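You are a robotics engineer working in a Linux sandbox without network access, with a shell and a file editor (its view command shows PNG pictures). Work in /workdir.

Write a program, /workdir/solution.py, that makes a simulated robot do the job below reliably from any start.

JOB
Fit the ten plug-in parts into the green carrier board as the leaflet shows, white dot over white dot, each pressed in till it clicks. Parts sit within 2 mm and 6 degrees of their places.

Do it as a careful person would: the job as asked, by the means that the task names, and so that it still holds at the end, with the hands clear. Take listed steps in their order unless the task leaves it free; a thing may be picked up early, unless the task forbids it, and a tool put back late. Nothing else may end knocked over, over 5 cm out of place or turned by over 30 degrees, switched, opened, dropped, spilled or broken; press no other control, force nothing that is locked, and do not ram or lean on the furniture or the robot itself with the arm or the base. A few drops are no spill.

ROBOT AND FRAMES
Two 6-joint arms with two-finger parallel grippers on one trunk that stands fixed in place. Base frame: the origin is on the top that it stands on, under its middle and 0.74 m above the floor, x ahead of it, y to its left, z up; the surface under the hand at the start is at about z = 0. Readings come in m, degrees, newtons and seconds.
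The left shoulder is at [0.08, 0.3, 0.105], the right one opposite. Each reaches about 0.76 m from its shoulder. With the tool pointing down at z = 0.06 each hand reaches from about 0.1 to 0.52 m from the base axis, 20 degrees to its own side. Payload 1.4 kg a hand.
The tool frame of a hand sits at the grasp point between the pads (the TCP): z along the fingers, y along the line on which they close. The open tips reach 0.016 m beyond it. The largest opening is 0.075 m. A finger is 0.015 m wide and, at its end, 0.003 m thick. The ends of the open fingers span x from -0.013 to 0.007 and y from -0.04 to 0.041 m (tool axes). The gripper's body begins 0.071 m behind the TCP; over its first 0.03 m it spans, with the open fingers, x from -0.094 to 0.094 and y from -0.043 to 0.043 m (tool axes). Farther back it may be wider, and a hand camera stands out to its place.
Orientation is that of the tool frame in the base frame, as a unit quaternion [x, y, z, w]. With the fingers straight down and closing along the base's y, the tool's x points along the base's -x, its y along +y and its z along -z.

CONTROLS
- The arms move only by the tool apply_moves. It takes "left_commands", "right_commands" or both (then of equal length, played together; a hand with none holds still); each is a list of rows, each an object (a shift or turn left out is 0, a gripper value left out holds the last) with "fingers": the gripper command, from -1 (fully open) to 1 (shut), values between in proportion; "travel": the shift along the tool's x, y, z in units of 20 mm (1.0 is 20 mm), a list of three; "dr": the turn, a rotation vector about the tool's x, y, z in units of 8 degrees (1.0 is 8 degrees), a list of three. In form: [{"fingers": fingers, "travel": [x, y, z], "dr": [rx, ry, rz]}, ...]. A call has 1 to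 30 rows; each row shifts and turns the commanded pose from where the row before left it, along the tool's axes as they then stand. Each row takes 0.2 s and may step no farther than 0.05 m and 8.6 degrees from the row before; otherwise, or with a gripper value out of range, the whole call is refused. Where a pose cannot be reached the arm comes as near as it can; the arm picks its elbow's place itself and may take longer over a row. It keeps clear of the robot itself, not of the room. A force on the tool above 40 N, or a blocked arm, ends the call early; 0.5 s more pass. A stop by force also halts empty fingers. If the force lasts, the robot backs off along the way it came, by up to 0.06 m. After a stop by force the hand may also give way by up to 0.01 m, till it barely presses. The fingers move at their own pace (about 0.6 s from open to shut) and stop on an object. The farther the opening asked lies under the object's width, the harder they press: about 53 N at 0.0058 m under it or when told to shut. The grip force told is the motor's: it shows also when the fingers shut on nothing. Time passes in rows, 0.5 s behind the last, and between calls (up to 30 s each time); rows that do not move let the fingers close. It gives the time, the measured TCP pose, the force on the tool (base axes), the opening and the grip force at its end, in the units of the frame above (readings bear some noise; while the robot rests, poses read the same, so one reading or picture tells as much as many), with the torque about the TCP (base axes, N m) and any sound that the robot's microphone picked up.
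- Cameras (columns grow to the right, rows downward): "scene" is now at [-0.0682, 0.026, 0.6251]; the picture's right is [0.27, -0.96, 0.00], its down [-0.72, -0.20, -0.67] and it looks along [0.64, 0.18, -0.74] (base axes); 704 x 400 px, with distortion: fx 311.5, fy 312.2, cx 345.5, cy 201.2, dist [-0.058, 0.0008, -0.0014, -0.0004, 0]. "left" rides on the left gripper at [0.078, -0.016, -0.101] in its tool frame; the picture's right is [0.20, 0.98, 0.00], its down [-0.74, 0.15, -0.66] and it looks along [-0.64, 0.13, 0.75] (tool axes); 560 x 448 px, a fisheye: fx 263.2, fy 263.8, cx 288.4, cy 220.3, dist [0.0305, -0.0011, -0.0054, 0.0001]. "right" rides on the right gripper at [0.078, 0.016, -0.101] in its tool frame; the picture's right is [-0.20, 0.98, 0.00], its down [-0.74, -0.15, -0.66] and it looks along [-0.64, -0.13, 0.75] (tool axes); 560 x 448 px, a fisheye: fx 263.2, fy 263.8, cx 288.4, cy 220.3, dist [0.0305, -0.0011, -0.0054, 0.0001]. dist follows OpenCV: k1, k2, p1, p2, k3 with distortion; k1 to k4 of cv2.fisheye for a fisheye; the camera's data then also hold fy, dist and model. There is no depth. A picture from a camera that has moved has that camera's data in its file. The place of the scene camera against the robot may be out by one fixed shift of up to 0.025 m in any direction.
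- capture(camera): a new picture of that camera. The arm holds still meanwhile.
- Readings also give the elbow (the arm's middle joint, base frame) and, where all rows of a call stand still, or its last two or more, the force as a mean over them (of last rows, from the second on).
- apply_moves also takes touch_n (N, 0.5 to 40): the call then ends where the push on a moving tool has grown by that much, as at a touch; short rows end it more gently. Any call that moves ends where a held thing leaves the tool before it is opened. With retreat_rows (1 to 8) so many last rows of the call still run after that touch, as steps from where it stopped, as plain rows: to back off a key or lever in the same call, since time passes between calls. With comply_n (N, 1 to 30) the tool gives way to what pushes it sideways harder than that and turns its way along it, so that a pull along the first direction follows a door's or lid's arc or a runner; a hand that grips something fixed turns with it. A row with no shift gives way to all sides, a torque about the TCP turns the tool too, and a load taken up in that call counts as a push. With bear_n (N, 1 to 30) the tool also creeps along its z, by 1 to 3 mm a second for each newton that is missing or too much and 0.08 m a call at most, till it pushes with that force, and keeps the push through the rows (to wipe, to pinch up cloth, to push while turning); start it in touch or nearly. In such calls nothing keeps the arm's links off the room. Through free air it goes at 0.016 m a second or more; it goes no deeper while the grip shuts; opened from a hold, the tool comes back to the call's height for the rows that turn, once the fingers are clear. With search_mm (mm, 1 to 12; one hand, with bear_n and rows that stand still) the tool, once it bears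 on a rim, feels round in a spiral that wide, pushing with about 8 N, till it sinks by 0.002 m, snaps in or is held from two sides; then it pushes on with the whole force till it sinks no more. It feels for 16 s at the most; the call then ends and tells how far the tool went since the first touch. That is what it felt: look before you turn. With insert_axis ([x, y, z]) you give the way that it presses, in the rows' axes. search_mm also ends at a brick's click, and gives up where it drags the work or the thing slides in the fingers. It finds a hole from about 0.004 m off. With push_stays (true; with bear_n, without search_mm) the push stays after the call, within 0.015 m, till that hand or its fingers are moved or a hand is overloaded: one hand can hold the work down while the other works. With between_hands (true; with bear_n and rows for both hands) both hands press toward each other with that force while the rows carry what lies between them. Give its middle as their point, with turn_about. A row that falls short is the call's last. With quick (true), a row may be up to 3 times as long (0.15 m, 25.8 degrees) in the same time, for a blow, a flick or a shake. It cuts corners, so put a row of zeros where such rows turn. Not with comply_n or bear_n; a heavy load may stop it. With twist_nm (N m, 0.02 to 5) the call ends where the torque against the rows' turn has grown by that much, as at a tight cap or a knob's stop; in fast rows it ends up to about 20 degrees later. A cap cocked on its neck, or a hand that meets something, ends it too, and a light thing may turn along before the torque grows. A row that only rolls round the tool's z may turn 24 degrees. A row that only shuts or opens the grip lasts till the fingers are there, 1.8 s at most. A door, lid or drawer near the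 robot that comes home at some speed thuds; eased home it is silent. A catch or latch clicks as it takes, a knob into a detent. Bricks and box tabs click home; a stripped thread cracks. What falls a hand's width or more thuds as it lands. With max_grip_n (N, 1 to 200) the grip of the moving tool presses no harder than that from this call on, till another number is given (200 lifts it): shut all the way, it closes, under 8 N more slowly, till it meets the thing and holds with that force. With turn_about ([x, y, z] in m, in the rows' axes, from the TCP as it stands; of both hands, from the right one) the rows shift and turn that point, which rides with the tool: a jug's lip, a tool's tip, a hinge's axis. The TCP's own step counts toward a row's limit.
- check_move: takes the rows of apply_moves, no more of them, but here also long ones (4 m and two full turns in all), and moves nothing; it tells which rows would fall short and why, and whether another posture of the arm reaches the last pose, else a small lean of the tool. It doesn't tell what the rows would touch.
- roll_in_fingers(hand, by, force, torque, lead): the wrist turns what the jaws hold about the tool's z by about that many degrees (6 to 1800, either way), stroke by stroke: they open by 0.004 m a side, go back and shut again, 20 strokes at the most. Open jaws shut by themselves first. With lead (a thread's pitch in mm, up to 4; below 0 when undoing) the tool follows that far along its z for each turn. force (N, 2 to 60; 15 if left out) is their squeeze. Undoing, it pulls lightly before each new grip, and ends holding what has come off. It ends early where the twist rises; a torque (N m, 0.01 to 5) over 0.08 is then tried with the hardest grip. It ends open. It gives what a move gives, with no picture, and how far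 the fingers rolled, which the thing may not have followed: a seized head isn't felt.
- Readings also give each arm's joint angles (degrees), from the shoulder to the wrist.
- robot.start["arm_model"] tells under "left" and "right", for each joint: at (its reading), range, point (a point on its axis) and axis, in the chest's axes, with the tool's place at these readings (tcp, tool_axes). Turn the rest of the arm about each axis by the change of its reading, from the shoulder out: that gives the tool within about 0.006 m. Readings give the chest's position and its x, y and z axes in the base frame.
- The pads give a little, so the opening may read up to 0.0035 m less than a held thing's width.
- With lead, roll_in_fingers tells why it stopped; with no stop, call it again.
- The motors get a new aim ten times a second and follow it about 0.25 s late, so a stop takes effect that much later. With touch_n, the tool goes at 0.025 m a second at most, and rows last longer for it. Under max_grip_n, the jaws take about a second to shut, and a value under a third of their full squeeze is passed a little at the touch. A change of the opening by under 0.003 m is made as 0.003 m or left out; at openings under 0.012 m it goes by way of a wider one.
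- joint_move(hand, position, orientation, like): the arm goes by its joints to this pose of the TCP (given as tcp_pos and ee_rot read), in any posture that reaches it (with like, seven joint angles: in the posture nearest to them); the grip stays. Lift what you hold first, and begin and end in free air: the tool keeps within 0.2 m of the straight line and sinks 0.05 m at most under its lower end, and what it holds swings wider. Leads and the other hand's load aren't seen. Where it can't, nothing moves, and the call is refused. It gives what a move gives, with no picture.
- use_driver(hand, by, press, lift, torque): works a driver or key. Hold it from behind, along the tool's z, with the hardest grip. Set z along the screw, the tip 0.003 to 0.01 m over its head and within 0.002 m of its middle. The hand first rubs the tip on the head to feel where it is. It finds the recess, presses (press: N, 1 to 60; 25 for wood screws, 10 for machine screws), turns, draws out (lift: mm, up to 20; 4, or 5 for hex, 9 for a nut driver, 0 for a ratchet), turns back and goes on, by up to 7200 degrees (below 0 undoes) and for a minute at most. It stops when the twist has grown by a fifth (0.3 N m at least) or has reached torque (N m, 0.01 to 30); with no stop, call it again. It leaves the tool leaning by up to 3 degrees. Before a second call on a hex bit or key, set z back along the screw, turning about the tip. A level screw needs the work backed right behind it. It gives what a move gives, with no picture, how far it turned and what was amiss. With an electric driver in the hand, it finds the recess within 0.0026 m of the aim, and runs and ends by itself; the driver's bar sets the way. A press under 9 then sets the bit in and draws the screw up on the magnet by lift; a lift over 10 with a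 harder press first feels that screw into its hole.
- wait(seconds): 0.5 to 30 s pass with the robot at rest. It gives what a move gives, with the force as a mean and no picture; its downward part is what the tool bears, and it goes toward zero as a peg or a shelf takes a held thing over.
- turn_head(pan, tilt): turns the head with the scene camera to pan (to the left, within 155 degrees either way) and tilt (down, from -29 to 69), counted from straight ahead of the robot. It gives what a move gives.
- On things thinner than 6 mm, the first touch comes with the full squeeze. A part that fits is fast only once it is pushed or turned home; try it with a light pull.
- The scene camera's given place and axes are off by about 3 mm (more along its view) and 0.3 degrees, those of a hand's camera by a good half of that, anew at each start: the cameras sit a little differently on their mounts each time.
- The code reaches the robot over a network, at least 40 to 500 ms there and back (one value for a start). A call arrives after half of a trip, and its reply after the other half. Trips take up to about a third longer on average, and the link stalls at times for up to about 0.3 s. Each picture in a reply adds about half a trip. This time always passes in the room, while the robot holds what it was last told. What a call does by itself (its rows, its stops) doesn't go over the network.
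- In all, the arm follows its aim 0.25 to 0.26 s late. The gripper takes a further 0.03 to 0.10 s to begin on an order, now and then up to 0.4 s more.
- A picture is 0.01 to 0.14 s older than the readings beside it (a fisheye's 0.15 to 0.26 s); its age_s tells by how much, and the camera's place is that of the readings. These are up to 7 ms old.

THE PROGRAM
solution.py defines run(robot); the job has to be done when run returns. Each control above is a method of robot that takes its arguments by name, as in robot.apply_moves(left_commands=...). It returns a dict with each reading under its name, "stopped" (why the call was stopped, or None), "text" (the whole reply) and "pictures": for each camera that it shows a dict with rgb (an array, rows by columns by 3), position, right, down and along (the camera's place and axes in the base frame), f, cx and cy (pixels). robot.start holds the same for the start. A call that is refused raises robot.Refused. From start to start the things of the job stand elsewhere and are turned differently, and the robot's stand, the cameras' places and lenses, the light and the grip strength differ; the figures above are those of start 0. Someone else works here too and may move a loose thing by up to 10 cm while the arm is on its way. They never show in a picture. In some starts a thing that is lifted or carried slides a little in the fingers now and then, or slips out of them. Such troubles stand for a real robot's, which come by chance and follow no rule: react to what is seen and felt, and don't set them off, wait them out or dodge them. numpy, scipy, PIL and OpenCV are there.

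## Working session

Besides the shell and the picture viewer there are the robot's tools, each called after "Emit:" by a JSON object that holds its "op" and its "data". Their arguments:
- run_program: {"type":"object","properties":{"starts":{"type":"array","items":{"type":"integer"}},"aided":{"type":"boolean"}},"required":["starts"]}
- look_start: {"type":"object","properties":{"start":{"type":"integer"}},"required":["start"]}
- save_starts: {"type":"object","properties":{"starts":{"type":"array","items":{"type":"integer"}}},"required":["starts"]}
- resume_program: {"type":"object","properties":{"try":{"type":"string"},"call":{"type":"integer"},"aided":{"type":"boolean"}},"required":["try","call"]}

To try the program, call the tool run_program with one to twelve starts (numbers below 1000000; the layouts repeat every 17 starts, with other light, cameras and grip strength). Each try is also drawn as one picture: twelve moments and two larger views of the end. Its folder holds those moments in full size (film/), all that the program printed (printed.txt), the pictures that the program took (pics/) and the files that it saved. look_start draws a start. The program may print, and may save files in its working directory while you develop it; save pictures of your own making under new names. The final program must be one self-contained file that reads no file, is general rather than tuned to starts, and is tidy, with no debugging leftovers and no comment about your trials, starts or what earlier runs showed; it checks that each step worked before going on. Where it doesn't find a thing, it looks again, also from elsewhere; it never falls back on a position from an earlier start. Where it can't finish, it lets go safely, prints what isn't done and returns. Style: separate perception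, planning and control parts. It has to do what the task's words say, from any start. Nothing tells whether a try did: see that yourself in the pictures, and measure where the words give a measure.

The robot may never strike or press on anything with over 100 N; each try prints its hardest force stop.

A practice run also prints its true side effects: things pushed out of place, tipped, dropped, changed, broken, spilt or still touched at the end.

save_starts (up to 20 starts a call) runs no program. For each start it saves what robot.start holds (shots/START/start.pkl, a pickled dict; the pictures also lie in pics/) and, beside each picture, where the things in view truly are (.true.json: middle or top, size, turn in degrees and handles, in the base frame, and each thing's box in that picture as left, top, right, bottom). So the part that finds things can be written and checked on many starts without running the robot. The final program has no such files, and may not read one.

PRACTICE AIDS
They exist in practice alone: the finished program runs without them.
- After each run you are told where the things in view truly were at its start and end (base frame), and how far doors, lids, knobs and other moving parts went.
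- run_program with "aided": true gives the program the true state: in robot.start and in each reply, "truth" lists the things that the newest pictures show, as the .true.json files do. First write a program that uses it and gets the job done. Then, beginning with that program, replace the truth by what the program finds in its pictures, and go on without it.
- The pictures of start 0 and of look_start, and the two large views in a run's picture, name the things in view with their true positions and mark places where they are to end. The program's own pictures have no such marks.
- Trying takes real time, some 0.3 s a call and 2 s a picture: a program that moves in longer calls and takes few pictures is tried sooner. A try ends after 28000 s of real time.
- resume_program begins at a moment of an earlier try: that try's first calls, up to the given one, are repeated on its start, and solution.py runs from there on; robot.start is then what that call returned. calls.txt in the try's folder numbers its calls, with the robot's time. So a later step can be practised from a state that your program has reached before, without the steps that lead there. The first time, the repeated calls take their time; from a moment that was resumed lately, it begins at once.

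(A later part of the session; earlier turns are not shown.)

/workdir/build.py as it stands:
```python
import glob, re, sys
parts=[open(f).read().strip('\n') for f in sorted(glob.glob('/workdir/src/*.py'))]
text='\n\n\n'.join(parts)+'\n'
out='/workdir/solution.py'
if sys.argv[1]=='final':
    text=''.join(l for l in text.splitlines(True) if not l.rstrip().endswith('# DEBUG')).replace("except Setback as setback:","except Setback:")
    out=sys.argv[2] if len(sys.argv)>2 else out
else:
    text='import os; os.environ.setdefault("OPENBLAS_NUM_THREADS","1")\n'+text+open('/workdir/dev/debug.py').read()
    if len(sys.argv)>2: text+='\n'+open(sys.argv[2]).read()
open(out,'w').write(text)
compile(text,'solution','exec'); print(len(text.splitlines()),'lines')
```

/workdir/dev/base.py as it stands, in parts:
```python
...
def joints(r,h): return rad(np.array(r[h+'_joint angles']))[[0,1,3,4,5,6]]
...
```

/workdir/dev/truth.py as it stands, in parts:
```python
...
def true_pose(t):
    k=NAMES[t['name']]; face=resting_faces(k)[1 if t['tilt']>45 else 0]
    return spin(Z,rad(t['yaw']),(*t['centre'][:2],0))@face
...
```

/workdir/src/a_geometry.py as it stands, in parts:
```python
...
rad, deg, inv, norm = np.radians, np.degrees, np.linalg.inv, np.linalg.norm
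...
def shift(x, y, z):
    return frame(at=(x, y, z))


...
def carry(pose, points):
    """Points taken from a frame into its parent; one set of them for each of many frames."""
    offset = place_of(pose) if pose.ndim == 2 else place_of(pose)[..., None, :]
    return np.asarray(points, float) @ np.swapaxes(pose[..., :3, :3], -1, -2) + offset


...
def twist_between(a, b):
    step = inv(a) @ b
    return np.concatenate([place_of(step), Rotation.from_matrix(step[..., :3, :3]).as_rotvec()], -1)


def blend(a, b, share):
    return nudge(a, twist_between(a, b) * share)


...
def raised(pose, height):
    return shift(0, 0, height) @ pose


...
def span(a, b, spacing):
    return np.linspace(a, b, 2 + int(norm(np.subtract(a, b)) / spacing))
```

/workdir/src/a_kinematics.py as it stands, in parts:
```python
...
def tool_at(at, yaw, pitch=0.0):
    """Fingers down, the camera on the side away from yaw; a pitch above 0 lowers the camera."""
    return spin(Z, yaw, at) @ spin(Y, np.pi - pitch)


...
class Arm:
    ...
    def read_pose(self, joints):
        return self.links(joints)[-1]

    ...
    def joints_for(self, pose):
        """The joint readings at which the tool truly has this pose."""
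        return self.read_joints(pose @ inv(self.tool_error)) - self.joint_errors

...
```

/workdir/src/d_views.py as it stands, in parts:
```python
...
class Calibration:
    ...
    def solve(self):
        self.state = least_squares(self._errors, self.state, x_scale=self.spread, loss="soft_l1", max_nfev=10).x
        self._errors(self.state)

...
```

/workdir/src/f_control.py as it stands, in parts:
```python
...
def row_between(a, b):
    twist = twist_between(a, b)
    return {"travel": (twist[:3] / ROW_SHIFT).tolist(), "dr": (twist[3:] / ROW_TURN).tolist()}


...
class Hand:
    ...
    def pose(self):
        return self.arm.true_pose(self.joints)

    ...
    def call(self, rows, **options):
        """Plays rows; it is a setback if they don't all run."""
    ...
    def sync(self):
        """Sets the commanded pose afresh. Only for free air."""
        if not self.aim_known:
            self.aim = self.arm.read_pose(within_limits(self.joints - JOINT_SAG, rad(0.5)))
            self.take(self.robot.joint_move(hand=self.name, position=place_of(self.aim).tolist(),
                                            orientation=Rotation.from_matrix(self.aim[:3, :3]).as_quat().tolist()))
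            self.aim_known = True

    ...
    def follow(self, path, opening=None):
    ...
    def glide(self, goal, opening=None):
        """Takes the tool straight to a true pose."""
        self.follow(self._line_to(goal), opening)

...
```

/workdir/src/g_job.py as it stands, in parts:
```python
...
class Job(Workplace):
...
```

```bash
cd /workdir; cat dev/x_ins.py; cat dev/t25.py; cat dev/ov.py; cat dev/x_fric.py; ls runs runs/015_start6 | head -60; cat dev/truth.py
```

```text
def ray_frame(hand, point):
    z = unit(point - place_of(hand.arm.mount)); x = unit(np.cross((0, 1, 0), z))
    return frame(np.array([x, np.cross(z, x), z]).T)
def track(view, hand, model, held, others, depth=0.05):
    tool = hand.pose; rf = ray_frame(hand, carry(held, model.middle))
    prior = belief(tool @ held, tool @ rf, [2, 0.5, depth], [0.05] * 3)
    fit = view.fit(model, tool @ held, prior, (2, 1.2, 0.7), others)
    new = inv(tool) @ fit.pose
    return new, fit.agreement, rf[:3, :3].T @ (place_of(new) - place_of(held))
def _check_held(self, hand, part, held, view):
    new, a, d = track(view, hand, part.model, held, self.world.fixtures(), 1.5)
    note('in hand', a, d); return new
def _look(self, hand, part, held, seat, say=None):
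    view = hand.view()
    board = fit_board(view, self.world.board, 0.015, [(part.model, hand.pose @ held)], self.world.riders())
    if board.pose is None: return None
    fixtures = [(model, board.pose @ inv(self.world.board) @ pose) for model, pose in self.world.fixtures()]
    new, a, d = track(view, hand, part.model, held, fixtures)
    seat = board.pose @ inv(self.world.board) @ seat
    _D.log[-1].update(tag='socket', kind=part.kind, pose=hand.pose @ held, board=board.pose, seat=seat)
    t = _true(part.kind, place_of(seat))
    if say: note(say, 'b', board.agreement, 'p', a, d[:2] * 1000, 'OFF', twist_between(seat, hand.pose @ held), t['centre'], t['tilt'])
    return seat
def _plug_in(self, hand, part, held, place, seat):
    self.bring(hand, part, held, seat)
    rng = np.random.default_rng(place)
    def land(off):
        hand.glide(raised(seat @ inv(held), RIM + 0.012))
        s = _look(self, hand, part, held, seat)
        hand.glide(raised(s @ shift(*off, 0) @ inv(held), RIM + 0.008))
        hand.glide(raised(s @ shift(*off, 0) @ inv(held), RIM + 0.001))
        note('   before', twist_between(s, hand.pose @ held))
        hand.bear(5, 8)
        return _look(self, hand, part, held, seat, '   landed')
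    def up():
        hand.ease_off(); hand.rise(0.025); hand.sync()
    s = land((0.003, 0.003))
    ray = unit(place_of(hand.pose @ held) - place_of(hand.pose @ hand.arm.mount))
    depth = (RIM - twist_between(s, hand.pose @ held)[Z]) / ray[Z]
    note('DEPTH', depth * 1000)
    held = shift(*(hand.pose[:3, :3].T @ ray * depth)) @ held
    up()
    for trial in range(12):
        r, mm = [(0, 4), (2, 4), (2, 7), (3, 7), (0, 7), (3, 10)][trial % 6]; a = rng.uniform(0, 7)
        off = np.array([np.cos(a), np.sin(a)]) * r * MM
        note('TRIAL', part.kind, off * 1000, mm)
        s = land(off)
        if twist_between(s, hand.pose @ held)[Z] > 0.004:
            hand.bear(8, 4, search_mm=mm)
            _look(self, hand, part, held, seat, '   searched')
        up()
    for i in range(5):
        land((0, 0)); c = hand.bear(28, 4, search_mm=6) or hand.bear(28, 12)
        _look(self, hand, part, held, seat, '   pressed')
        if c: break
        up()
    hand.ease_off()
    hand.set_opening(hand.opening + FINGER_ROOM + 0.002)
    self.world.loose.remove(part); self.world.seated.add(place)
    hand.rise(APPROACH + 0.01)
Job.plug_in = _plug_in; Job.check_held = _check_held
ORDER = [0, 4, 9, 5]; MOST_GRASPS = 1
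from lib import *
import lib
L=load('015'); L2=load('012')
ES=[entry(L,n) for n in (55,77,206,225,247,302,409,460)]+[entry(L2,n) for n in (80,104,277,299)]
old_bp=lib.band_pass
def make(norm_w,floor,gamma):
    def bp(image,usable,sigma):
        x=old_bp(np.maximum(image,0.01)**gamma if gamma!=1 else image,usable,sigma)
        if not norm_w: return x
        w=usable.astype(np.float32); s=norm_w+2*sigma
        en=blur((x*x).sum(-1)*w,s)/(blur(w,s)+1e-4)
        return x*(0.1/np.sqrt(en+floor**2))[...,None]
    return bp
def test(name,sig):
    rng=np.random.default_rng(0); res=[]; t=time.time()
    for e in ES:
        v=view_of(e); B=e['board']; oth=[(part_model(e['kind']),e['pose'])]; loc=inv(B)@e['seat']
        rid=[(part_model(PLACES[p].kind),seat_on_board(p)) for p in e['seated']]
        ps=[];ag=[]
        for k in range(3):
            g=nudge(B,rng.normal(size=6)*np.r_[[3*MM]*3,[rad(1)]*3])
            f=v.fit(board_model(),g,belief(g,g,[30]*3,[6]*3),sig,oth,rid)
            ps.append(twist_between(e['seat'],f.pose@loc)*SC); ag.append(f.agreement)
        ps=np.array(ps); res.append((np.abs(ps-np.median(ps,0))[:,:3].max(),np.mean(ag),*np.median(ps,0)))
    res=np.array(res); print(name,sig,'spread',res[:,0].round(1),'agr',res[:,1].round(2),f'{(time.time()-t)/36:.2f}s')
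    print('    206',res[2,2:].round(1),'247',res[4,2:].round(1),'409',res[6,2:].round(1),'299',res[11,2:].round(1),flush=True)
for nw,fl,g in eval(sys.argv[1]):
    lib.band_pass=make(nw,fl,g)
    for sig in eval(sys.argv[2]): test((nw,fl,g),sig)
from lib import *
L=load(sys.argv[1]); rows=[[],[]]
half=int(os.environ.get('H',55))
for n in map(int,sys.argv[2:]):
    e=entry(L,n); v=view_of(e)
    items=[]
    if e.get('pose') is not None: items.append((part_model(e['kind']),e['pose'])); c=carry(e['pose'],part_model(e['kind']).middle)
    else: c=carry(e['tool'],(0,0,0.025))
    items+=v.props+[(board_model(),e.get('board',e['wboard']))]
    a,b=overlay(v,items,c,half,max(1,round(200/half)))
    rows[0].append(lab(a,n)); rows[1].append(b)
save('ov',rows)
def _run(self):
    out=[]
    for name in ('right','left'):
        hand=self.hands[name]; arm=hand.arm
        hand.sync()
        q0=arm.joints_for(tool_at((0.33,-0.2*arm.side,0.07),rad(20*arm.side)))
        hand.follow(span(hand.joints,q0,rad(3))[1:])
        def go(aimq,rows=1):
            a=arm.read_pose(aimq); ps=[blend(hand.aim,a,i/rows) for i in range(rows+1)]
            hand.aim=a; hand.call([row_between(x,y) for x,y in zip(ps,ps[1:])])
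            out.append((name,j,rows,aimq.copy(),hand.joints.copy(),np.array(hand.reply[name+'_tcp_pos'])))
        for j in range(6):
            base=hand.joints-JOINT_SAG; go(base,2); q=hand.joints.copy()
            for rows,seq in ((1,np.r_[np.arange(0.3,1.61,0.1),0,np.arange(-0.1,-1.31,-0.15)]),(5,[0,1.2,0,-1.2,0,1.4,0,-1.0,0])):
                res=[]
                for d in np.array(seq)*np.array([0.6,1.3,1,0.8,0.8,0.8])[j]:
                    go(base+rad(d)*np.eye(6)[j],rows); res.append(f"{d:.2f}:{deg(hand.joints-q)[j]:.2f}")
                print(name,j,rows,' '.join(res),'others',deg(hand.joints-q).round(2),flush=True)
    pickle.dump(out,open('fric.pkl','wb'))
Job.run=_run
runs:
002_start1
003_start6
004_start6
005_start6
006_start4
007_start6
008_start6
009_start6
010_start6
011_start6
012_start6
013_start6
014_start6
015_start6

runs/015_start6:
calls.txt
film
film.png
log.pkl
pics
printed.txt
solution.py
from lib import *
def things_of(st):
    out=[]
    for c in ('scene','left','right'):
        for t in json.load(open(f'/workdir/shots/{st}/pics/000_{c}.true.json'))['things']:
            if not any(t['centre']==o['centre'] for o in out): out.append(t)
    return out
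def true_pose(t):
    k=NAMES[t['name']]; face=resting_faces(k)[1 if t['tilt']>45 else 0]
    return spin(Z,rad(t['yaw']),(*t['centre'][:2],0))@face
def true_leaflet(t):
    return spin(Z,rad(t['yaw']+90),(*t['centre'][:2],0))@shift(-0.0965,0,0)@spin(Y,rad(27))
def scene_board(s):
    pic=Picture(s['pictures']['scene']); v=View(pic,pic.given,pic.valid)
    rel=pic.rgb/v.light; g=v.ground(BOARD_HEIGHT); m=(rel[...,1]>1.6*rel[...,0])&(rel[...,1]>1.2*rel[...,2])&in_work_area(g)&(g[...,0]<0.42)
    c=np.median(g[m],0); guess=spin(Z,-np.pi/2,c)
    best=max((v.fit(board_model(),shift(x,y,0)@guess,belief(guess,guess,[30,30,10],[0.5,0.5,5]),(4,3,2,1,0.6)) for x in (-.015,0,.015) for y in (-.015,0,.015)),key=agreement_of)
    return spin(Z,heading(best.pose),(*best.pose[:2,3],BOARD_HEIGHT)),best.agreement
def true_world(st):
    f=f'/workdir/dev/board{st}.pkl'
    if not os.path.exists(f): pickle.dump(scene_board(pickle.load(open(f'/workdir/shots/{st}/start.pkl','rb')))[0],open(f,'wb'))
    th=things_of(st); w=World(pickle.load(open(f,'rb')),true_leaflet([t for t in th if t['name']=='leaflet'][0]))
    w.loose=[Part().see(NAMES[t["name"]],true_pose(t)) for t in th if t['name'] in NAMES]
    return w
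```

```bash
cd /workdir; cut -c1-260 runs/015_start6/printed.txt | head -150
```

```text
[9 24s] calibrate 0.92 [-11.  -11.4   1.    0.1  -0.5  -2.9]
[9 24s]    mount 0.86 [  79.8   15.5 -101.7]
[11 31s] calibrate 0.95 [ 0.9  0.7 -3.3  0.8  0.1  0.2]
[11 31s]    mount 0.88 [  79.8   15.6 -101.8]
[13 36s] calibrate 0.94 [ 0.5  1.5 -0.2 -0.1  0.3 -0.1]
[13 36s]    mount 0.81 [  79.9   15.5 -102.1]
[15 42s] calibrate 0.93 [ 0.3  0.4 -0.3  0.9  0.1 -0.2]
[15 42s]    mount 0.91 [  79.6   15.5 -101.6]
[18 55s] calibrate 0.89 [ 2.2 -1.1  0.1  0.8  0.1  0. ]
[18 55s]    mount 0.92 [  79.8   15.5 -101.3]
[20 63s] calibrate 0.95 [-0.4  0.7 -0.6 -0.3  0.2  0.2]
[20 63s]    mount 0.85 [  78.9   15.3 -101.1]
[20 63s] calibrated right [-0.3   0.03  0.58  0.31 -1.72 -2.82] [  79.8   15.5 -101.7]
[20 63s] set up [310.6  -9.5  18. ] y-90.0 [-20.2   9.   -7.3] [518.  -8.   0.] y0.0
[20 63s] scene [('driv', [383.0, 163.0]), ('sens', [259.0, 210.0]), ('rela', [229.0, -278.0]), ('buzz', [215.0, -218.0]), ('driv', [194.0, -150.0]), ('proc', [166.0, -15.0]), ('fuse', [136.0, 123.0]), ('regu?', [122.0, 211.0]), ('driv', [125.0, -169.0])]
[20 63s] scene [('driv', [383.0, 163.0]), ('sens', [259.0, 210.0]), ('rela', [229.0, -278.0]), ('buzz', [215.0, -218.0]), ('driv', [194.0, -150.0]), ('proc', [166.0, -15.0]), ('fuse', [136.0, 123.0]), ('driv', [125.0, -169.0]), ('regu?', [122.0, 211.0])]
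[20 63s] ===== 0 driver [383.  162.9  10.3]
[20 63s]    plan left 6 w 15.10 pitch 0 cant 0 final
[25 88s] calibrate 0.91 [15.5  1.3 12.3  1.6 -2.5 -2.2]
[25 88s]    mount 0.89 [ 75.9 -15.7 -97.9]
[27 95s] calibrate 0.96 [ 1.9 -1.1 -2.6  0.4 -0.5  0.2]
[27 95s]    mount 0.94 [ 75.6 -15.9 -97.9]
[29 103s] calibrate 0.93 [-1.6  0.7  0.9  0.6  0.2  0.3]
[29 103s]    mount 0.93 [ 75.6 -15.9 -97.9]
[34 123s] calibrate 0.94 [-2.2  1.1  0.4  0.1 -0.4 -0.3]
[34 123s]    mount 0.88 [ 76.  -15.8 -99.2]
[36 128s] calibrate 0.96 [ 0.1  0.1 -0.2 -0.2 -0.3 -0.2]
[36 128s]    mount 0.82 [ 75.3 -15.7 -97.4]
[36 128s] calibrated left [-0.64  0.18  0.64  2.46  1.05  1.55] [ 75.6 -15.8 -97.9]
[39 142s]    seen exactly driver 0.88 [374.7 168.9  -0.8] y-126.0 whole [('dri', 0.885, -126), ('dri', 0.635, 55)] | vs truth [-10.   5.  -2.] yaw -0 tilt 1/0
[39 142s]    plan left 6 w 15.10 pitch -1 cant 0 final
[42 153s]    seen exactly driver 0.80 [375.2 168.5   1. ] y-124.8 whole [('dri', 0.796, -125), ('dri', 0.657, 55)] | vs truth [-10.   5.   0.] yaw 1 tilt 1/0
[42 153s]    plan left 6 w 15.10 pitch 0 cant 1 final
[46 158s]    grasped w 14.10 off [-0.3 -0.1 -1.3 -0.  -0.3 -0.1]
[48 160s] in hand 0.89 [ 1.1 -0.   3.9]
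[53 172s]    before [ 2.6  3.4  8.1  0.  -0.3 -0. ]
[54 174s]    call left 8 {'bear_n': 5} [355.5  66.7  50.4] F [3.0, -2.7, 6.7] w 14.10 
[55 174s]    landed b 0.77 p 0.63 [ 0.69 -0.  ] OFF [ 2.7  4.3 -0.9  0.3 -0.4  0.1] [0.365, 0.063, 0.034] 2
[55 174s] DEPTH -8.29
[56 178s]    call left 3 {'bear_n': 1} [355.6  67.   50.5] F [1.7, -2.3, 4.9] w 14.10 
[58 181s] TRIAL driver [-0. -0.] 4
[62 188s]    before [-0.1  0.9  7.2  0.  -0.2  0.1]
[63 190s]    call left 8 {'bear_n': 5} [352.2  64.   51.1] F [2.4, -3.1, 6.0] w 14.10 
[64 190s]    landed b 0.77 p 0.57 [ 0.19 -0.27] OFF [ 2.1 -0.6  6.4 -0.3 -0.4 -0.4] [0.361, 0.059, 0.035] 2
[65 210s]    call left 4 {'bear_n': 8, 'search_mm': 4} [351.6  63.8  49.8] F [-3.2, 1.0, 11.3] w 14.10 the left tool went since the first touch: [-0.0005, 0.0, 0.0001]
[66 210s]    searched b 0.77 p 0.63 [-0.07 -0.13] OFF [ 2.2 -0.4  6.6  1.3 -0.8 -0.9] [0.361, 0.059, 0.035] 3
[67 215s]    call left 3 {'bear_n': 1} [351.7  64.1  50.2] F [-3.3, 0.3, 8.0] w 14.10 
[69 217s] TRIAL driver [-0.62  1.9 ] 4
[73 224s]    before [ 0.7  4.1  8.   0.3 -0.5 -0.2]
[74 226s]    call left 8 {'bear_n': 5} [356.3  65.8  50.6] F [4.4, -4.0, 6.6] w 14.10 
[75 226s]    landed b 0.77 p 0.69 [ 0.86 -0.23] OFF [ 0.2  3.5  5.4 -0.7 -0.3 -0.4] [0.365, 0.061, 0.034] 2
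[76 246s]    call left 4 {'bear_n': 8, 'search_mm': 4} [356.   65.7  48.6] F [-1.8, -0.5, 12.2] w 14.10 the left tool went since the first touch: [-0.0001, 0.0, -0.0004]
[77 246s]    searched b 0.78 p 0.70 [ 0.7  -0.34] OFF [ 0.2  4.3  5.6  1.6 -0.6 -0.8] [0.366, 0.061, 0.034] 4
[78 251s]    call left 3 {'bear_n': 1} [356.1  66.   49. ] F [-5.8, 3.9, 7.6] w 14.10 
[80 253s] TRIAL driver [1.92 0.57] 7
[84 260s]    before [ 4.   2.3  7.6  0.3 -0.6  0. ]
[85 262s]    call left 8 {'bear_n': 5} [354.9  61.7  50.8] F [3.3, -2.6, 7.6] w 14.10 
[86 262s]    landed b 0.80 p 0.61 [-0.1  -0.17] OFF [ 2.3  3.2  7.3  0.2 -0.6  0.1] [0.365, 0.059, 0.034] 2
[87 282s]    call left 4 {'bear_n': 8, 'search_mm': 7} [355.9  66.1  50.2] F [-7.7, 2.9, 8.8] w 14.10 the left tool went since the first touch: [-0.0006, 0.0012, 0.0005]
[88 282s]    searched b 0.78 p 0.53 [ 0.01 -0.36] OFF [ 2.5  3.2  7.1  1.3 -3.  -0.3] [0.364, 0.059, 0.035] 4
[89 287s]    call left 3 {'bear_n': 1} [356.   66.4  50.4] F [-8.0, 2.2, 7.0] w 14.10 
[91 289s] TRIAL driver [2.98 0.35] 7
[95 296s]    before [ 3.6  2.9  7.6  0.2 -0.5  0.1]
[96 298s]    call left 8 {'bear_n': 5} [353.7  60.1  50.8] F [2.4, -2.3, 7.0] w 14.10 
[97 298s]    landed b 0.79 p 0.65 [-0.33  0.02] OFF [ 4.1  1.9  6.9 -0.2 -0.5 -0.1] [0.363, 0.057, 0.034] 2
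[98 319s]    call left 4 {'bear_n': 8, 'search_mm': 7} [355.   64.3  50.1] F [-6.9, 0.7, 8.6] w 14.10 the left tool went since the first touch: [-0.0003, 0.0012, 0.0005]
[99 319s]    searched b 0.78 p 0.55 [-0.31 -0.04] OFF [ 4.1  2.2  7.2  0.9 -2.7 -0.7] [0.363, 0.057, 0.035] 3
[100 323s]    call left 3 {'bear_n': 1} [355.5  65.   50.4] F [-8.0, 2.8, 7.1] w 14.10 
[102 326s] TRIAL driver [ 0. -0.] 7
[106 332s]    before [ 0.6  1.1  6.4  0.2 -0.4  0. ]
[107 335s]    call left 8 {'bear_n': 5} [351.9  63.4  50.9] F [4.1, -4.2, 7.1] w 14.10 
[108 335s]    landed b 0.77 p 0.60 [ 0.16 -0.05] OFF [ 1.5  0.1  6.  -0.4 -0.2 -0.2] [0.362, 0.06, 0.035] 2
[109 355s]    call left 4 {'bear_n': 8, 'search_mm': 7} [353.6  66.6  49.8] F [-7.7, 0.5, 9.6] w 14.10 the left tool went since the first touch: [0.0002, 0.0008, 0.0001]
[110 355s]    searched b 0.76 p 0.59 [0.27 0.09] OFF [ 2.1  0.3  5.3 -0.8 -2.  -1.1] [0.362, 0.06, 0.035] 2
[111 359s]    call left 3 {'bear_n': 1} [353.3  68.6  45.1] F [-6.5, 2.6, 6.1] w 14.10 
[113 362s] TRIAL driver [2.98 0.32] 10
[117 368s]    before [ 4.8  2.7  6.9  0.2 -0.5  0.2]
[118 371s]    call left 8 {'bear_n': 5} [354.   59.5  50.6] F [2.8, -1.9, 6.4] w 14.10 
[119 371s]    landed b 0.80 p 0.62 [-0.13  0.03] OFF [ 5.1  1.8  6.8  0.  -0.5 -0. ] [0.363, 0.056, 0.034] 2
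[120 391s]    call left 4 {'bear_n': 8, 'search_mm': 10} [355.8  62.6  49.6] F [-8.3, 2.7, 10.1] w 14.10 the left tool went since the first touch: [0.0003, 0.0008, 0.0001]
[121 391s]    searched b 0.78 p 0.70 [-0.39  0.01] OFF [ 5.2  2.1  6.6 -0.3 -2.1 -0.7] [0.363, 0.056, 0.035] 1
[122 395s]    call left 3 {'bear_n': 1} [356.   62.6  49.9] F [-6.1, 1.1, 7.3] w 14.10 
[124 398s] TRIAL driver [-0. -0.] 4
[128 404s]    before [-0.1  2.   7.6  0.3 -0.2  0.1]
[129 407s]    call left 8 {'bear_n': 5} [351.2  65.4  46.2] F [2.4, -2.7, 6.2] w 14.10 
[130 407s]    landed b 0.76 p 0.71 [ 0.44 -0.06] OFF [-0.2 -1.   0.7 -0.3 -0.1 -0.2] [0.361, 0.062, 0.03] 2
[131 411s]    call left 3 {'bear_n': 1} [351.2  65.5  46.3] F [1.7, -1.9, 5.2] w 14.10 
[133 414s] TRIAL driver [ 0.77 -1.85] 4
[137 420s]    before [ 1.9 -1.1  8.5  0.  -0.4  0.1]
[138 423s]    call left 8 {'bear_n': 5} [350.7  64.7  46.4] F [5.5, -4.1, 4.4] w 14.10 
[139 423s]    landed b 0.75 p 0.69 [ 0.48 -0.16] OFF [-0.  -1.   0.6 -0.7  0.  -0. ] [0.361, 0.062, 0.03] 2
[140 427s]    call left 3 {'bear_n': 1} [350.6  64.7  46.4] F [5.6, -4.8, 5.0] w 14.10 
[142 430s] TRIAL driver [-1.58 -1.23] 7
[146 436s]    before [-1.3  0.3  6.7  0.1 -0.2 -0. ]
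[147 438s]    call left 8 {'bear_n': 5} [354.   67.2  50.6] F [3.5, -3.8, 7.5] w 14.10 
[148 438s]    landed b 0.76 p 0.70 [ 0.29 -0.1 ] OFF [-1.5  1.4  5.  -1.1 -0.  -0.1] [0.363, 0.063, 0.034] 2
[149 459s]    call left 4 {'bear_n': 8, 'search_mm': 7} [353.3  67.   48.4] F [1.3, -3.9, 11.3] w 14.10 the left tool went since the first touch: [-0.0003, -0.0006, -0.001]
[150 459s]    searched b 0.76 p 0.76 [ 0.3  -0.26] OFF [-0.6  2.9  4.7  3.5 -0.9 -0.3] [0.364, 0.062, 0.033] 6
[151 463s]    call left 3 {'bear_n': 1} [353.4  67.3  48.7] F [-2.5, -0.2, 8.1] w 14.10 
[153 465s] TRIAL driver [2.9  0.78] 7
[157 472s]    before [ 3.6  2.1  7.3  0.3 -0.3 -0.2]
[158 474s]    call left 8 {'bear_n': 5} [354.8  62.3  50.9] F [6.1, -4.8, 6.9] w 14.10 
[159 474s]    landed b 0.78 p 0.67 [ 0.37 -0.15] OFF [ 2.   3.   6.3 -0.2 -0.2 -0.1] [0.365, 0.059, 0.035] 2
[160 494s]    call left 4 {'bear_n': 8, 'search_mm': 7} [355.8  66.2  50.1] F [-6.7, 1.1, 8.4] w 14.10 the left tool went since the first touch: [-0.0004, 0.0012, 0.0005]
[161 494s]    searched b 0.77 p 0.63 [ 0.56 -0.18] OFF [ 2.4  3.2  6.3  0.8 -2.9 -0.8] [0.364, 0.06, 0.035] 3
[162 499s]    call left 3 {'bear_n': 1} [356.1  66.3  50.4] F [-5.0, 0.4, 6.5] w 14.10 
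[164 501s] TRIAL driver [ 0. -0.] 7
[168 508s]    before [ 1.2  1.3  8.   0.2 -0.3  0.2]
[169 510s]    call left 8 {'bear_n': 5} [352.3  62.9  50.6] F [3.5, -3.9, 8.4] w 14.10 
[170 510s]    landed b 0.77 p 0.63 [0.26 0.09] OFF [ 1.5  0.4  6.  -0.9  0.2 -0.2] [0.362, 0.06, 0.035] 2
[171 530s]    call left 4 {'bear_n': 8, 'search_mm': 7} [354.5  66.7  49.5] F [-7.5, 1.5, 10.0] w 14.10 the left tool went since the first touch: [0.0004, 0.0008, -0.0001]
[172 530s]    searched b 0.76 p 0.64 [0.3 0.1] OFF [ 2.   0.8  5.  -1.1 -1.6 -1. ] [0.362, 0.06, 0.035] 1
[173 535s]    call left 3 {'bear_n': 1} [355.5  67.8  49.1] F [-7.9, 1.5, 7.9] w 14.10 
[175 537s] TRIAL driver [3.   0.06] 10
[179 544s]    before [ 4.1  2.   8.2  0.2 -0.4 -0. ]
[180 546s]    call left 8 {'bear_n': 5} [353.1  60.7  50.7] F [3.8, -3.4, 7.4] w 14.10 
[181 546s]    landed b 0.79 p 0.64 [-0.34  0.09] OFF [ 4.   0.8  6.8 -0.3 -0.4 -0. ] [0.362, 0.057, 0.035] 2
[182 566s]    call left 4 {'bear_n': 8, 'search_mm': 10} [354.8  64.   49.4] F [-7.8, 1.4, 10.1] w 14.10 the left tool went since the first touch: [0.0005, 0.0008, 0.0001]
[183 566s]    searched b 0.78 p 0.60 [0.09 0.13] OFF [ 4.3  1.2  6.  -0.6 -2.  -0.7] [0.363, 0.057, 0.035] 1
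[184 571s]    call left 3 {'bear_n': 1} [355.8  64.7  49.6] F [-7.4, 1.2, 7.9] w 14.10 
[190 580s]    before [ 1.4  1.3  6.1  0.1 -0.4  0. ]
[191 582s]    call left 8 {'bear_n': 5} [352.9  62.5  50.4] F [1.9, -3.1, 6.7] w 14.10 
[192 582s]    landed b 0.77 p 0.69 [0.54 0.1 ] OFF [ 2.3  1.1  5.7 -0.8 -0.3 -0.4] [0.362, 0.059, 0.035] 2
[193 602s]    call left 4 {'bear_n': 28, 'search_mm': 6} [353.6  66.   49.8] F [-6.3, 0.7, 8.6] w 14.10 the left tool went since the first touch: [-0.0006, 0.0011, 0.0004]
[194 606s]    call left 12 {'bear_n': 28} [352.3  67.   46. ] F [-2.1, -3.9, 25.8] w 14.10 
[195 606s]    pressed b 0.76 p 0.73 [ 0.64 -0.12] OFF [ 2.7  1.3  5.6  1.3 -3.3 -1.2] [0.362, 0.059, 0.035] 3
[196 610s]    call left 3 {'bear_n': 1} [353.5  66.2  48.6] F [-8.6, 1.1, 13.5] w 14.10 
[202 619s]    before [ 0.2  1.9  7.5  0.4  0.1 -0.2]
[203 621s]    call left 8 {'bear_n': 5} [351.6  64.7  46.1] F [5.4, -5.2, 5.9] w 14.10 
[204 621s]    landed b 0.76 p 0.61 [ 0.65 -0.24] OFF [ 0.4 -0.7  0.1 -0.5  0.2 -0.5] [0.361, 0.061, 0.03] 3
[205 629s]    call left 4 {'bear_n': 28, 'search_mm': 6} [350.7  65.5  44.5] F [-0.1, -0.6, 1.4] w 14.10 the left tool went since the first touch: [-0.0006, 0.0002, -0.0012] | heard: snap | stopped in row 4 (left hand): it sank and bears again, or is held from
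[206 629s]    pressed b 0.75 p 0.60 [ 0.95 -0.16] OFF [ 0.4 -1.  -1.3  0.4  0.  -0.5] [0.361, 0.062, 0.028] 3
[207 633s]    call left 3 {'bear_n': 1} [350.8  65.3  44.4] F [2.6, -1.7, 3.3] w 14.10 
[209 636s] ===== 4 processor [166.2 -15.    6.2]
[209 636s]    plan left 6 w 26.00 pitch 0 cant 0 final
[212 642s]    seen exactly processor 0.82 [163.1 -14.1   2.3] y-165.0 whole [('pro', 0.82, -165)] | vs truth [-8.  1.  2.] yaw 0 tilt 1/0
[212 642s]    plan left 6 w 26.00 pitch -1 cant 1 final
[216 647s]    grasped w 25.00 off [-0.3  0.3 -1.3 -0.1  0.  -0. ]
[218 648s] in hand 0.81 [-0.4 -0.4  1.5]
[223 660s]    before [ 4.8  5.2  9.5  0.5 -0.4 -0. ]
[224 663s]    call left 8 {'bear_n': 5} [311.7  48.8  43.2] F [2.6, -3.0, 7.3] w 25.00 
[225 663s]    landed b 0.77 p 0.84 [-0.51  0.2 ] OFF [ 4.8  5.9  3.8  0.3 -1.2 -0.1] [0.321, 0.045, 0.031] 1
[225 663s] DEPTH -2.86
[226 668s]    call left 3 {'bear_n': 1} [311.6  48.9  43.2] F [2.5, -1.5, 5.0] w 25.00 
[228 670s] TRIAL processor [0. 0.] 4
[232 677s]    before [ 0.1  1.9  5.5 -0.1 -0.2  0.1]
[233 679s]    call left 8 {'bear_n': 5} [308.3  51.6  42.9] F [0.9, -2.4, 6.8] w 25.00 
[234 679s]    landed b 0.76 p 0.85 [-0.15  0.28] OFF [0.8 1.8 6.6 0.3 0.1 0. ] [0.317, 0.047, 0.031] 0
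[235 700s]    call left 4 {'bear_n': 8, 'search_mm': 4} [308.5  52.4  41. ] F [-0.3, -1.5, 10.8] w 25.00 the left tool went since the first touch: [-0.0001, -0.0001, -0.0008]
[236 700s]    searched b 0.75 p 0.83 [-0.19  0.26] OFF [ 0.8  2.1  5.7  1.7 -0.1 -0.7] [0.318, 0.047, 0.03] 2
```

```bash
cd /workdir; cut -c1-400 runs/014_start6/printed.txt | head -40; sed -n 1,12p runs/015_start6/calls.txt | cut -c1-300
```

```text
right 0 1 0.18:0.08 0.24:0.08 0.30:0.09 0.36:0.27 0.42:0.23 0.48:0.22 0.54:0.30 0.60:0.30 0.66:0.48 0.72:0.49 0.78:0.49 0.84:0.66 0.90:0.67 0.96:0.81 0.00:0.40 -0.06:0.41 -0.15:0.24 -0.24:0.24 -0.33:0.05 -0.42:-0.10 -0.51:-0.12 -0.60:-0.27 -0.69:-0.46 -0.78:-0.48 others [-0.48 -0.03 -0.04  0.09  0.09  0.  ]
right 0 5 0.00:-0.17 0.72:0.55 0.00:0.25 -0.72:-0.46 0.00:-0.12 0.84:0.56 0.00:0.22 -0.60:-0.40 0.00:-0.14 others [-0.14 -0.14 -0.02 -0.09  0.07  0.01]
right 1 1 0.39:0.06 0.52:0.05 0.65:0.05 0.78:0.16 0.91:0.22 1.04:0.22 1.17:0.57 1.30:0.55 1.43:0.65 1.56:0.65 1.69:0.69 1.82:1.18 1.95:1.17 2.08:1.17 0.00:0.87 -0.13:0.74 -0.33:0.14 -0.52:0.16 -0.71:0.18 -0.91:-0.43 -1.10:-0.45 -1.30:-0.43 -1.50:-1.01 -1.69:-1.03 others [-0.11 -1.03 -0.14 -0.01  0.   -0.  ]
right 1 5 0.00:-0.91 1.56:0.97 0.00:0.64 -1.56:-0.54 0.00:-0.51 1.82:0.94 0.00:0.68 -1.30:-0.73 0.00:-0.62 others [-0.22 -0.62 -0.14 -0.12 -0.09 -0.  ]
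right 2 1 0.30:0.02 0.40:0.02 0.50:0.03 0.60:0.41 0.70:0.40 0.80:0.61 0.90:0.60 1.00:0.70 1.10:0.82 1.20:0.83 1.30:0.95 1.40:0.94 1.50:1.31 1.60:1.31 0.00:0.57 -0.10:0.39 -0.25:-0.09 -0.40:-0.19 -0.55:-0.38 -0.70:-0.38 -0.85:-0.48 -1.00:-0.69 -1.15:-1.11 -1.30:-1.10 others [ 0.01  0.01 -1.1  -0.11  0.1   0.  ]
right 2 5 0.00:-0.37 1.20:0.60 0.00:-0.06 -1.20:-1.09 0.00:-0.49 1.40:0.51 0.00:0.21 -1.00:-0.58 0.00:-0.49 others [-0.06 -0.02 -0.49 -0.08 -0.02 -0.09]
right 3 1 0.24:0.02 0.32:0.00 0.40:-0.02 0.48:-0.01 0.56:-0.01 0.64:0.50 0.72:0.40 0.80:0.41 0.88:0.40 0.96:0.40 1.04:0.54 1.12:0.53 1.20:0.50 1.28:0.68 0.00:0.53 -0.08:0.54 -0.20:0.49 -0.32:0.16 -0.44:0.19 -0.56:0.18 -0.68:0.17 -0.80:-0.25 -0.92:-0.23 -1.04:-0.19 others [-0.01  0.01 -0.28 -0.19  0.   -0.  ]
right 3 5 0.00:-0.13 0.96:0.63 0.00:0.52 -0.96:-0.28 0.00:-0.23 1.12:1.10 0.00:0.82 -0.80:-0.11 0.00:-0.03 others [-0.02 -0.08 -0.42 -0.03  0.01 -0.  ]
right 4 1 0.24:-0.02 0.32:0.19 0.40:0.09 0.48:0.11 0.56:0.11 0.64:0.08 0.72:0.20 0.80:0.17 0.88:0.17 0.96:0.18 1.04:0.58 1.12:0.58 1.20:0.58 1.28:0.59 0.00:0.19 -0.08:0.27 -0.20:0.28 -0.32:0.28 -0.44:0.09 -0.56:0.09 -0.68:0.11 -0.80:-0.42 -0.92:-0.42 -1.04:-0.42 others [-0.07  0.05 -0.12  0.03 -0.42  0.  ]
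right 4 5 0.00:-0.20 0.96:0.28 0.00:0.19 -0.96:-0.23 0.00:-0.20 1.12:0.39 0.00:0.30 -0.80:-0.09 0.00:-0.01 others [-0.08  0.06 -0.16  0.07 -0.01  0.  ]
right 5 1 0.24:0.00 0.32:0.11 0.40:0.11 0.48:0.10 0.56:0.11 0.64:0.11 0.72:0.20 0.80:0.20 0.88:0.70 0.96:0.70 1.04:0.70 1.12:0.70 1.20:0.81 1.28:0.80 0.00:0.30 -0.08:0.40 -0.20:0.40 -0.32:0.30 -0.44:0.10 -0.56:-0.00 -0.68:0.00 -0.80:0.00 -0.92:-0.50 -1.04:-0.60 others [-0.21  0.07 -0.32  0.01 -0.1  -0.6 ]
right 5 5 0.00:-0.40 0.96:0.10 0.00:0.30 -0.96:-0.39 0.00:-0.20 1.12:0.61 0.00:0.41 -0.80:0.01 0.00:0.01 others [-0.06  0.05 -0.34  0.   -0.12  0.01]
left 0 1 0.18:0.15 0.24:0.12 0.30:0.12 0.36:0.16 0.42:0.22 0.48:0.22 0.54:0.24 0.60:0.30 0.66:0.30 0.72:0.63 0.78:0.63 0.84:0.72 0.90:0.76 0.96:0.75 0.00:0.41 -0.06:0.27 -0.15:0.28 -0.24:0.16 -0.33:0.12 -0.42:0.01 -0.51:-0.04 -0.60:-0.19 -0.69:-0.19 -0.78:-0.35 others [-0.35 -0.05 -0.09 -0.03  0.13 -0.11]
left 0 5 0.00:-0.04 0.72:0.50 0.00:0.27 -0.72:-0.24 0.00:0.07 0.84:0.62 0.00:0.24 -0.60:-0.38 0.00:-0.04 others [-0.04 -0.01 -0.21  0.1   0.13 -0.01]
left 1 1 0.39:-0.08 0.52:-0.06 0.65:0.13 0.78:0.13 0.91:0.13 1.04:0.12 1.17:0.54 1.30:0.68 1.43:0.67 1.56:0.66 1.69:0.67 1.82:0.89 1.95:1.13 2.08:1.10 0.00:0.83 -0.13:0.46 -0.33:0.42 -0.52:0.30 -0.71:-0.04 -0.91:-0.09 -1.10:-0.12 -1.30:-0.77 -1.50:-0.73 -1.69:-0.77 others [ 0.07 -0.77 -0.24  0.04  0.12 -0.  ]
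left 1 5 0.00:-0.78 1.56:0.91 0.00:0.65 -1.56:-0.79 0.00:-0.73 1.82:1.33 0.00:0.68 -1.30:-0.38 0.00:-0.32 others [ 0.13 -0.32 -0.19 -0.07  0.08  0.  ]
left 2 1 0.30:0.02 0.40:-0.00 0.50:0.05 0.60:0.14 0.70:0.31 0.80:0.31 0.90:0.51 1.00:0.49 1.10:0.78 1.20:1.01 1.30:1.03 1.40:1.11 1.50:1.09 1.60:1.31 0.00:0.32 -0.10:0.33 -0.25:-0.24 -0.40:-0.25 -0.55:-0.35 -0.70:-0.56 -0.85:-0.59 -1.00:-1.15 -1.15:-1.19 -1.30:-1.23 others [ 0.02 -0.02 -1.23 -0.21 -0.01  0.  ]
left 2 5 0.00:-0.75 1.20:0.40 0.00:0.09 -1.20:-0.76 0.00:-0.58 1.40:0.74 0.00:0.25 -1.00:-1.09 0.00:-0.49 others [-0.12  0.   -0.49 -0.09 -0.19 -0.1 ]
left 3 1 0.24:-0.10 0.32:-0.11 0.40:-0.10 0.48:-0.11 0.56:0.08 0.64:0.07 0.72:0.07 0.80:0.08 0.88:0.09 0.96:0.08 1.04:0.10 1.12:0.30 1.20:0.30 1.28:0.46 0.00:0.14 -0.08:0.20 -0.20:0.21 -0.32:0.21 -0.44:-0.14 -0.56:-0.15 -0.68:-0.16 -0.80:-0.15 -0.92:-0.50 -1.04:-0.51 others [-0.04 -0.   -0.11 -0.51  0.02 -0.11]
left 3 5 0.00:-0.33 0.96:0.49 0.00:0.36 -0.96:-0.41 0.00:-0.21 1.12:0.60 0.00:0.48 -0.80:0.08 0.00:0.25 others [-0.01  0.02 -0.34  0.25  0.   -0.1 ]
left 4 1 0.24:0.00 0.32:0.02 0.40:0.21 0.48:0.12 0.56:0.12 0.64:0.22 0.72:0.22 0.80:0.22 0.88:0.22 0.96:0.25 1.04:0.61 1.12:0.72 1.20:0.72 1.28:0.73 0.00:0.24 -0.08:0.33 -0.20:0.33 -0.32:0.32 -0.44:0.04 -0.56:0.02 -0.68:-0.09 -0.80:-0.26 -0.92:-0.26 -1.04:-0.38 others [-0.13  0.03 -0.24 -0.16 -0.38 -0.  ]
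left 4 5 0.00:0.02 0.96:0.52 0.00:0.15 -0.96:-0.67 0.00:-0.39 1.12:0.32 0.00:0.23 -0.80:-0.38 0.00:-0.09 others [-0.11  0.1  -0.31  0.09 -0.09 -0.1 ]
left 5 1 0.24:0.00 0.32:0.00 0.40:0.10 0.48:0.10 0.56:0.10 0.64:0.10 0.72:0.10 0.80:0.11 0.88:0.11 0.96:0.60 1.04:0.61 1.12:0.61 1.20:0.70 1.28:0.70 0.00:0.30 -0.08:0.30 -0.20:0.10 -0.32:0.10 -0.44:0.10 -0.56:-0.10 -0.68:-0.20 -0.80:-0.20 -0.92:-0.19 -1.04:-0.80 others [ 0.01  0.01  0.05  0.04  0.09 -0.8 ]
left 5 5 0.00:-0.50 0.96:0.40 0.00:0.11 -0.96:-0.39 0.00:-0.19 1.12:0.60 0.00:0.21 -0.80:-0.29 0.00:-0.09 others [ 0.06  0.05  0.01  0.07  0.07 -0.09]
real 94 waiting 93 cpu 1 calls 412 sim 508.2
1 0.9 s joint_move
2 6.3 s apply_moves
3 7.3 s joint_move
4 12.7 s apply_moves
5 14.2 s turn_head
6 14.5 s capture
7 22.9 s apply_moves
8 24.1 s apply_moves
9 24.4 s capture
10 31.0 s apply_moves
11 31.3 s capture
12 35.8 s apply_moves
```

```bash
cd /workdir; cat > dev/x_creep.py <<'EOF'
def _steer(hand, aimq, rows=1):
    a = hand.arm.read_pose(aimq); ps = [blend(hand.aim, a, i / rows) for i in range(rows + 1)]
    hand.aim = a; hand.call([row_between(x, y) for x, y in zip(ps, ps[1:])])
def _needs(hand, goal, point):
    f = lambda q: np.r_[carry(hand.arm.true_pose(q), point), twist_between(goal, hand.arm.true_pose(q))[5]]
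    now = f(hand.joints); J = np.array([f(hand.joints + 1e-5 * e) - now for e in np.eye(6)]).T / 1e-5
    want = np.r_[carry(goal, point), 0] - now
    dq = np.zeros(6); use = [0, 1, 2, 5]
    dq[use] = np.linalg.solve(J[:, use], want)
    if abs(dq[5]) < rad(0.5):
        dq[5] = 0; dq[:3] = np.linalg.solve(J[:3, :3], want[:3])
    arc = J[:3, 1] / J[2, 1]
    lever = norm(J[:3] - np.outer(arc, J[2]), axis=0)
    return dq, lever
SAG = rad([0.0, 0.1, 0.17, 0, 0, 0])
def _creep(hand, goal, point, tol, LEAD, STEP, log):
    extra = np.zeros(6); last = np.zeros(6)
    for i in range(25):
        dq, lever = _needs(hand, goal, point)
        act = np.abs(dq) * lever > tol; act[1] = False; act[5] = dq[5] != 0
        log.append((dq * lever * 1000)[[0, 2]].round(1).tolist())
        if not act.any(): return i
        s = np.sign(dq) * act
        extra = np.where((s == last) & act, extra + STEP, 0); last = s
        _steer(hand, hand.joints - SAG + act * (dq + s * (LEAD + extra)))
    return 25
def _run(self):
    rng = np.random.default_rng(1); point = np.array([0, 0, 0.028]); out = []
    for name in ('right', 'left'):
        hand = self.hands[name]; arm = hand.arm; hand.sync()
        for x, y, yaw in ((0.27, -0.25, 0), (0.32, -0.1, 70), (0.33, 0.03, -30)):
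            base = tool_at((x, y * arm.side, 0.09), rad(yaw * arm.side))
            hand.follow(span(hand.joints, arm.joints_for(raised(base, 0.03)), rad(3))[1:])
            for k in range(6):
                goal = shift(*rng.normal(size=2) * 0.002, 0) @ base
                hand.glide(raised(goal, 0.02)); hand.glide(raised(goal, 0.003))
                log = []; n = _creep(hand, goal, point, 0.00033, rad([0.1, 0, 0.15, 0, 0, 0.3]), rad([0.07, 0, 0.1, 0, 0, 0.15]), log)
                q0 = hand.joints.copy(); dq, lever = _needs(hand, goal, point)
                if k % 2: _steer(hand, hand.joints - SAG)
                _steer(hand, hand.joints - SAG + np.eye(6)[1] * (dq[1] + rad(1.3)), 4)
                d2, _ = _needs(hand, goal, point)
                print(name, x, y, 'n', n, 'after', (d2 * lever * 1000)[[0, 2]].round(2), 'dz', round((hand.pose[2, 3] - goal[2, 3]) * 1000, 1), 'moved', deg(hand.joints - q0).round(2), 'tilt', deg(twist_between(goal, hand.pose)[3:]).round(1), log, flush=True)
Job.run = _run
EOF
python build.py dev dev/x_creep.py
```

```text
1966 lines
```

Emit:
{"op": "run_program", "data": {"starts": [6], "aided": true}}

```text
start 6: the program crashed; ended at 296 s after 240 calls; force stops 0; side effects: none; picture: runs/016_start6/film.png
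truly, at the start (base frame, m): motor driver module middle [0.129, -0.169, 0.011], turned -113.0 degrees; motor driver module middle [0.385, 0.164, 0.011], turned -126.0 degrees; motor driver module middle [0.198, -0.15, 0.011], turned -30.0 degrees; regulator module middle [0.125, 0.209, 0.01], turned 67.0 degrees; processor module middle [0.171, -0.015, 0.007], turned -165.0 degrees; motion sensor module middle [0.264, 0.21, 0.009], turned 171.0 degrees; radio module middle [0.477, -0.104, 0.01], turned 108.0 degrees; power relay middle [0.236, -0.28, 0.009], turned 17.0 degrees; fuse cartridge middle [0.143, 0.124, 0.005], turned 72.0 degrees; round buzzer middle [0.221, -0.22, 0.009], turned 50.0 degrees; leaflet middle [0.617, -0.009, 0.133], turned -90.0 degrees
truly, at the end (base frame, m): motor driver module middle [0.129, -0.169, 0.011], turned -113.0 degrees; motor driver module middle [0.385, 0.164, 0.011], turned -126.0 degrees; motor driver module middle [0.198, -0.15, 0.011], turned -30.0 degrees; regulator module middle [0.125, 0.209, 0.01], turned 67.0 degrees; processor module middle [0.171, -0.015, 0.007], turned -165.0 degrees; motion sensor module middle [0.264, 0.21, 0.009], turned 171.0 degrees; radio module middle [0.477, -0.104, 0.01], turned 108.0 degrees; power relay middle [0.236, -0.28, 0.009], turned 17.0 degrees; fuse cartridge middle [0.143, 0.124, 0.005], turned 72.0 degrees; round buzzer middle [0.221, -0.22, 0.009], turned 50.0 degrees; leaflet middle [0.617, -0.009, 0.133], turned -90.0 degrees
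 [-0.2, 1.6], [-0.6, 1.2], [0.6, -1.0], [-1.3, 1.1], [-0.2, 1.3], [-1.1, 0.2], [-1.0, -0.4], [0.3, 0.2]]
right 0.33 0.03 n 4 after [-1.1 -0. ] dz -2.1 moved [ 0.13  0.87 -0.13  0.09 -0.02  0.1 ] tilt [0.8 0.2 0.2] [[0.1, 1.9], [-0.7, 1.0], [0.0, -0.5], [-0.5, -0.1], [-0.1, -0.2]]
right 0.33 0.03 n 1 after [ 0.11 -0.34] dz -2.9 moved [-0.02  0.95 -0.04  0.04  0.01 -0.11] tilt [0.8 0.2 0.2] [[0.6, 0.7], [-0.1, -0.2]]
right 0.33 0.03 n 2 after [-0.44 -0.97] dz -2.6 moved [ 0.02  1.01 -0.48  0.62 -0.01 -0.  ] tilt [ 1.   0.3 -0. ] [[-0.7, 0.5], [0.4, 0.1], [-0.2, 0.1]]
left 0.27 -0.25 n 1 after [0.54 0.1 ] dz -1.4 moved [-0.18  1.11  0.09 -0.12 -0.02  0.01] tilt [-0.1  0.9 -0.5] [[0.0, 0.5], [-0.1, -0.1]]
left 0.27 -0.25 n 4 after [ 0.4  -0.21] dz -2.1 moved [0.01 1.07 0.06 0.   0.09 0.  ] tilt [-0.2  1.2 -0.3] [[0.1, 1.6], [0.8, 1.8], [0.1, 0.6], [0.1, 0.6], [0.1, 0.1]]
left 0.27 -0.25 n 0 after [ 0.52 -0.29] dz -1.9 moved [-0.    1.44  0.03  0.09  0.11 -0.  ] tilt [-0.3  1.6  0. ] [[0.1, 0.3]]
left 0.27 -0.25 n 5 after [ 0.38 -0.13] dz -2.2 moved [ 0.    1.08  0.02  0.05  0.1  -0.  ] tilt [-0.2  1.2  0.1] [[1.0, 0.9], [0.5, 0.5], [0.1, 0.7], [1.0, 0.5], [0.4, 0.7], [0.1, 0.2]]
left 0.27 -0.25 n 1 after [ 0.12 -0.34] dz -2.0 moved [-0.1   1.34  0.04  0.02 -0.08  0.02] tilt [-0.2  1.5 -0.2] [[-0.0, 0.4], [0.0, -0.1]]
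left 0.27 -0.25 n 3 after [ 0.71 -0.83] dz -2.6 moved [-0.15  1.41  0.1   0.09 -0.04  0.01] tilt [-0.4  1.7 -0.1] [[1.0, 0.2], [0.4, 0.1], [0.4, 0.0], [0.3, 0.1]]
[240 296s]    call left 23 {} [304.9 190.4 106.6] F [-3.5, 1.9, -1.2] w 75.00 left hand out of reach, approached as far as the arm can: row 11 (row 11: the arm would meet the other arm; short by 0.005 m and 2.0 degrees)
real 62 waiting 61 cpu 1 calls 240 sim 295.7
Traceback (most recent call last):
  File "solution.py", line 1919, in run
    try: _D.job.run()
         ~~~~~~~~~~^^
  File "solution.py", line 1956, in _run
    hand.follow(span(hand.joints, arm.joints_for(raised(base, 0.03)), rad(3))[1:])
    ~~~~~~~~~~~^^^^^^^^^^^^^^^^^^^^^^^^^^^^^^^^^^^^^^^^^^^^^^^^^^^^^^^^^^^^^^^^^^^
  File "solution.py", line 1451, in follow
    self.call(rows)
    ~~~~~~~~~^^^^^^
  File "solution.py", line 1423, in call
    raise Setback(trouble)
<run_path>.Setback: a pose is out of reach
```

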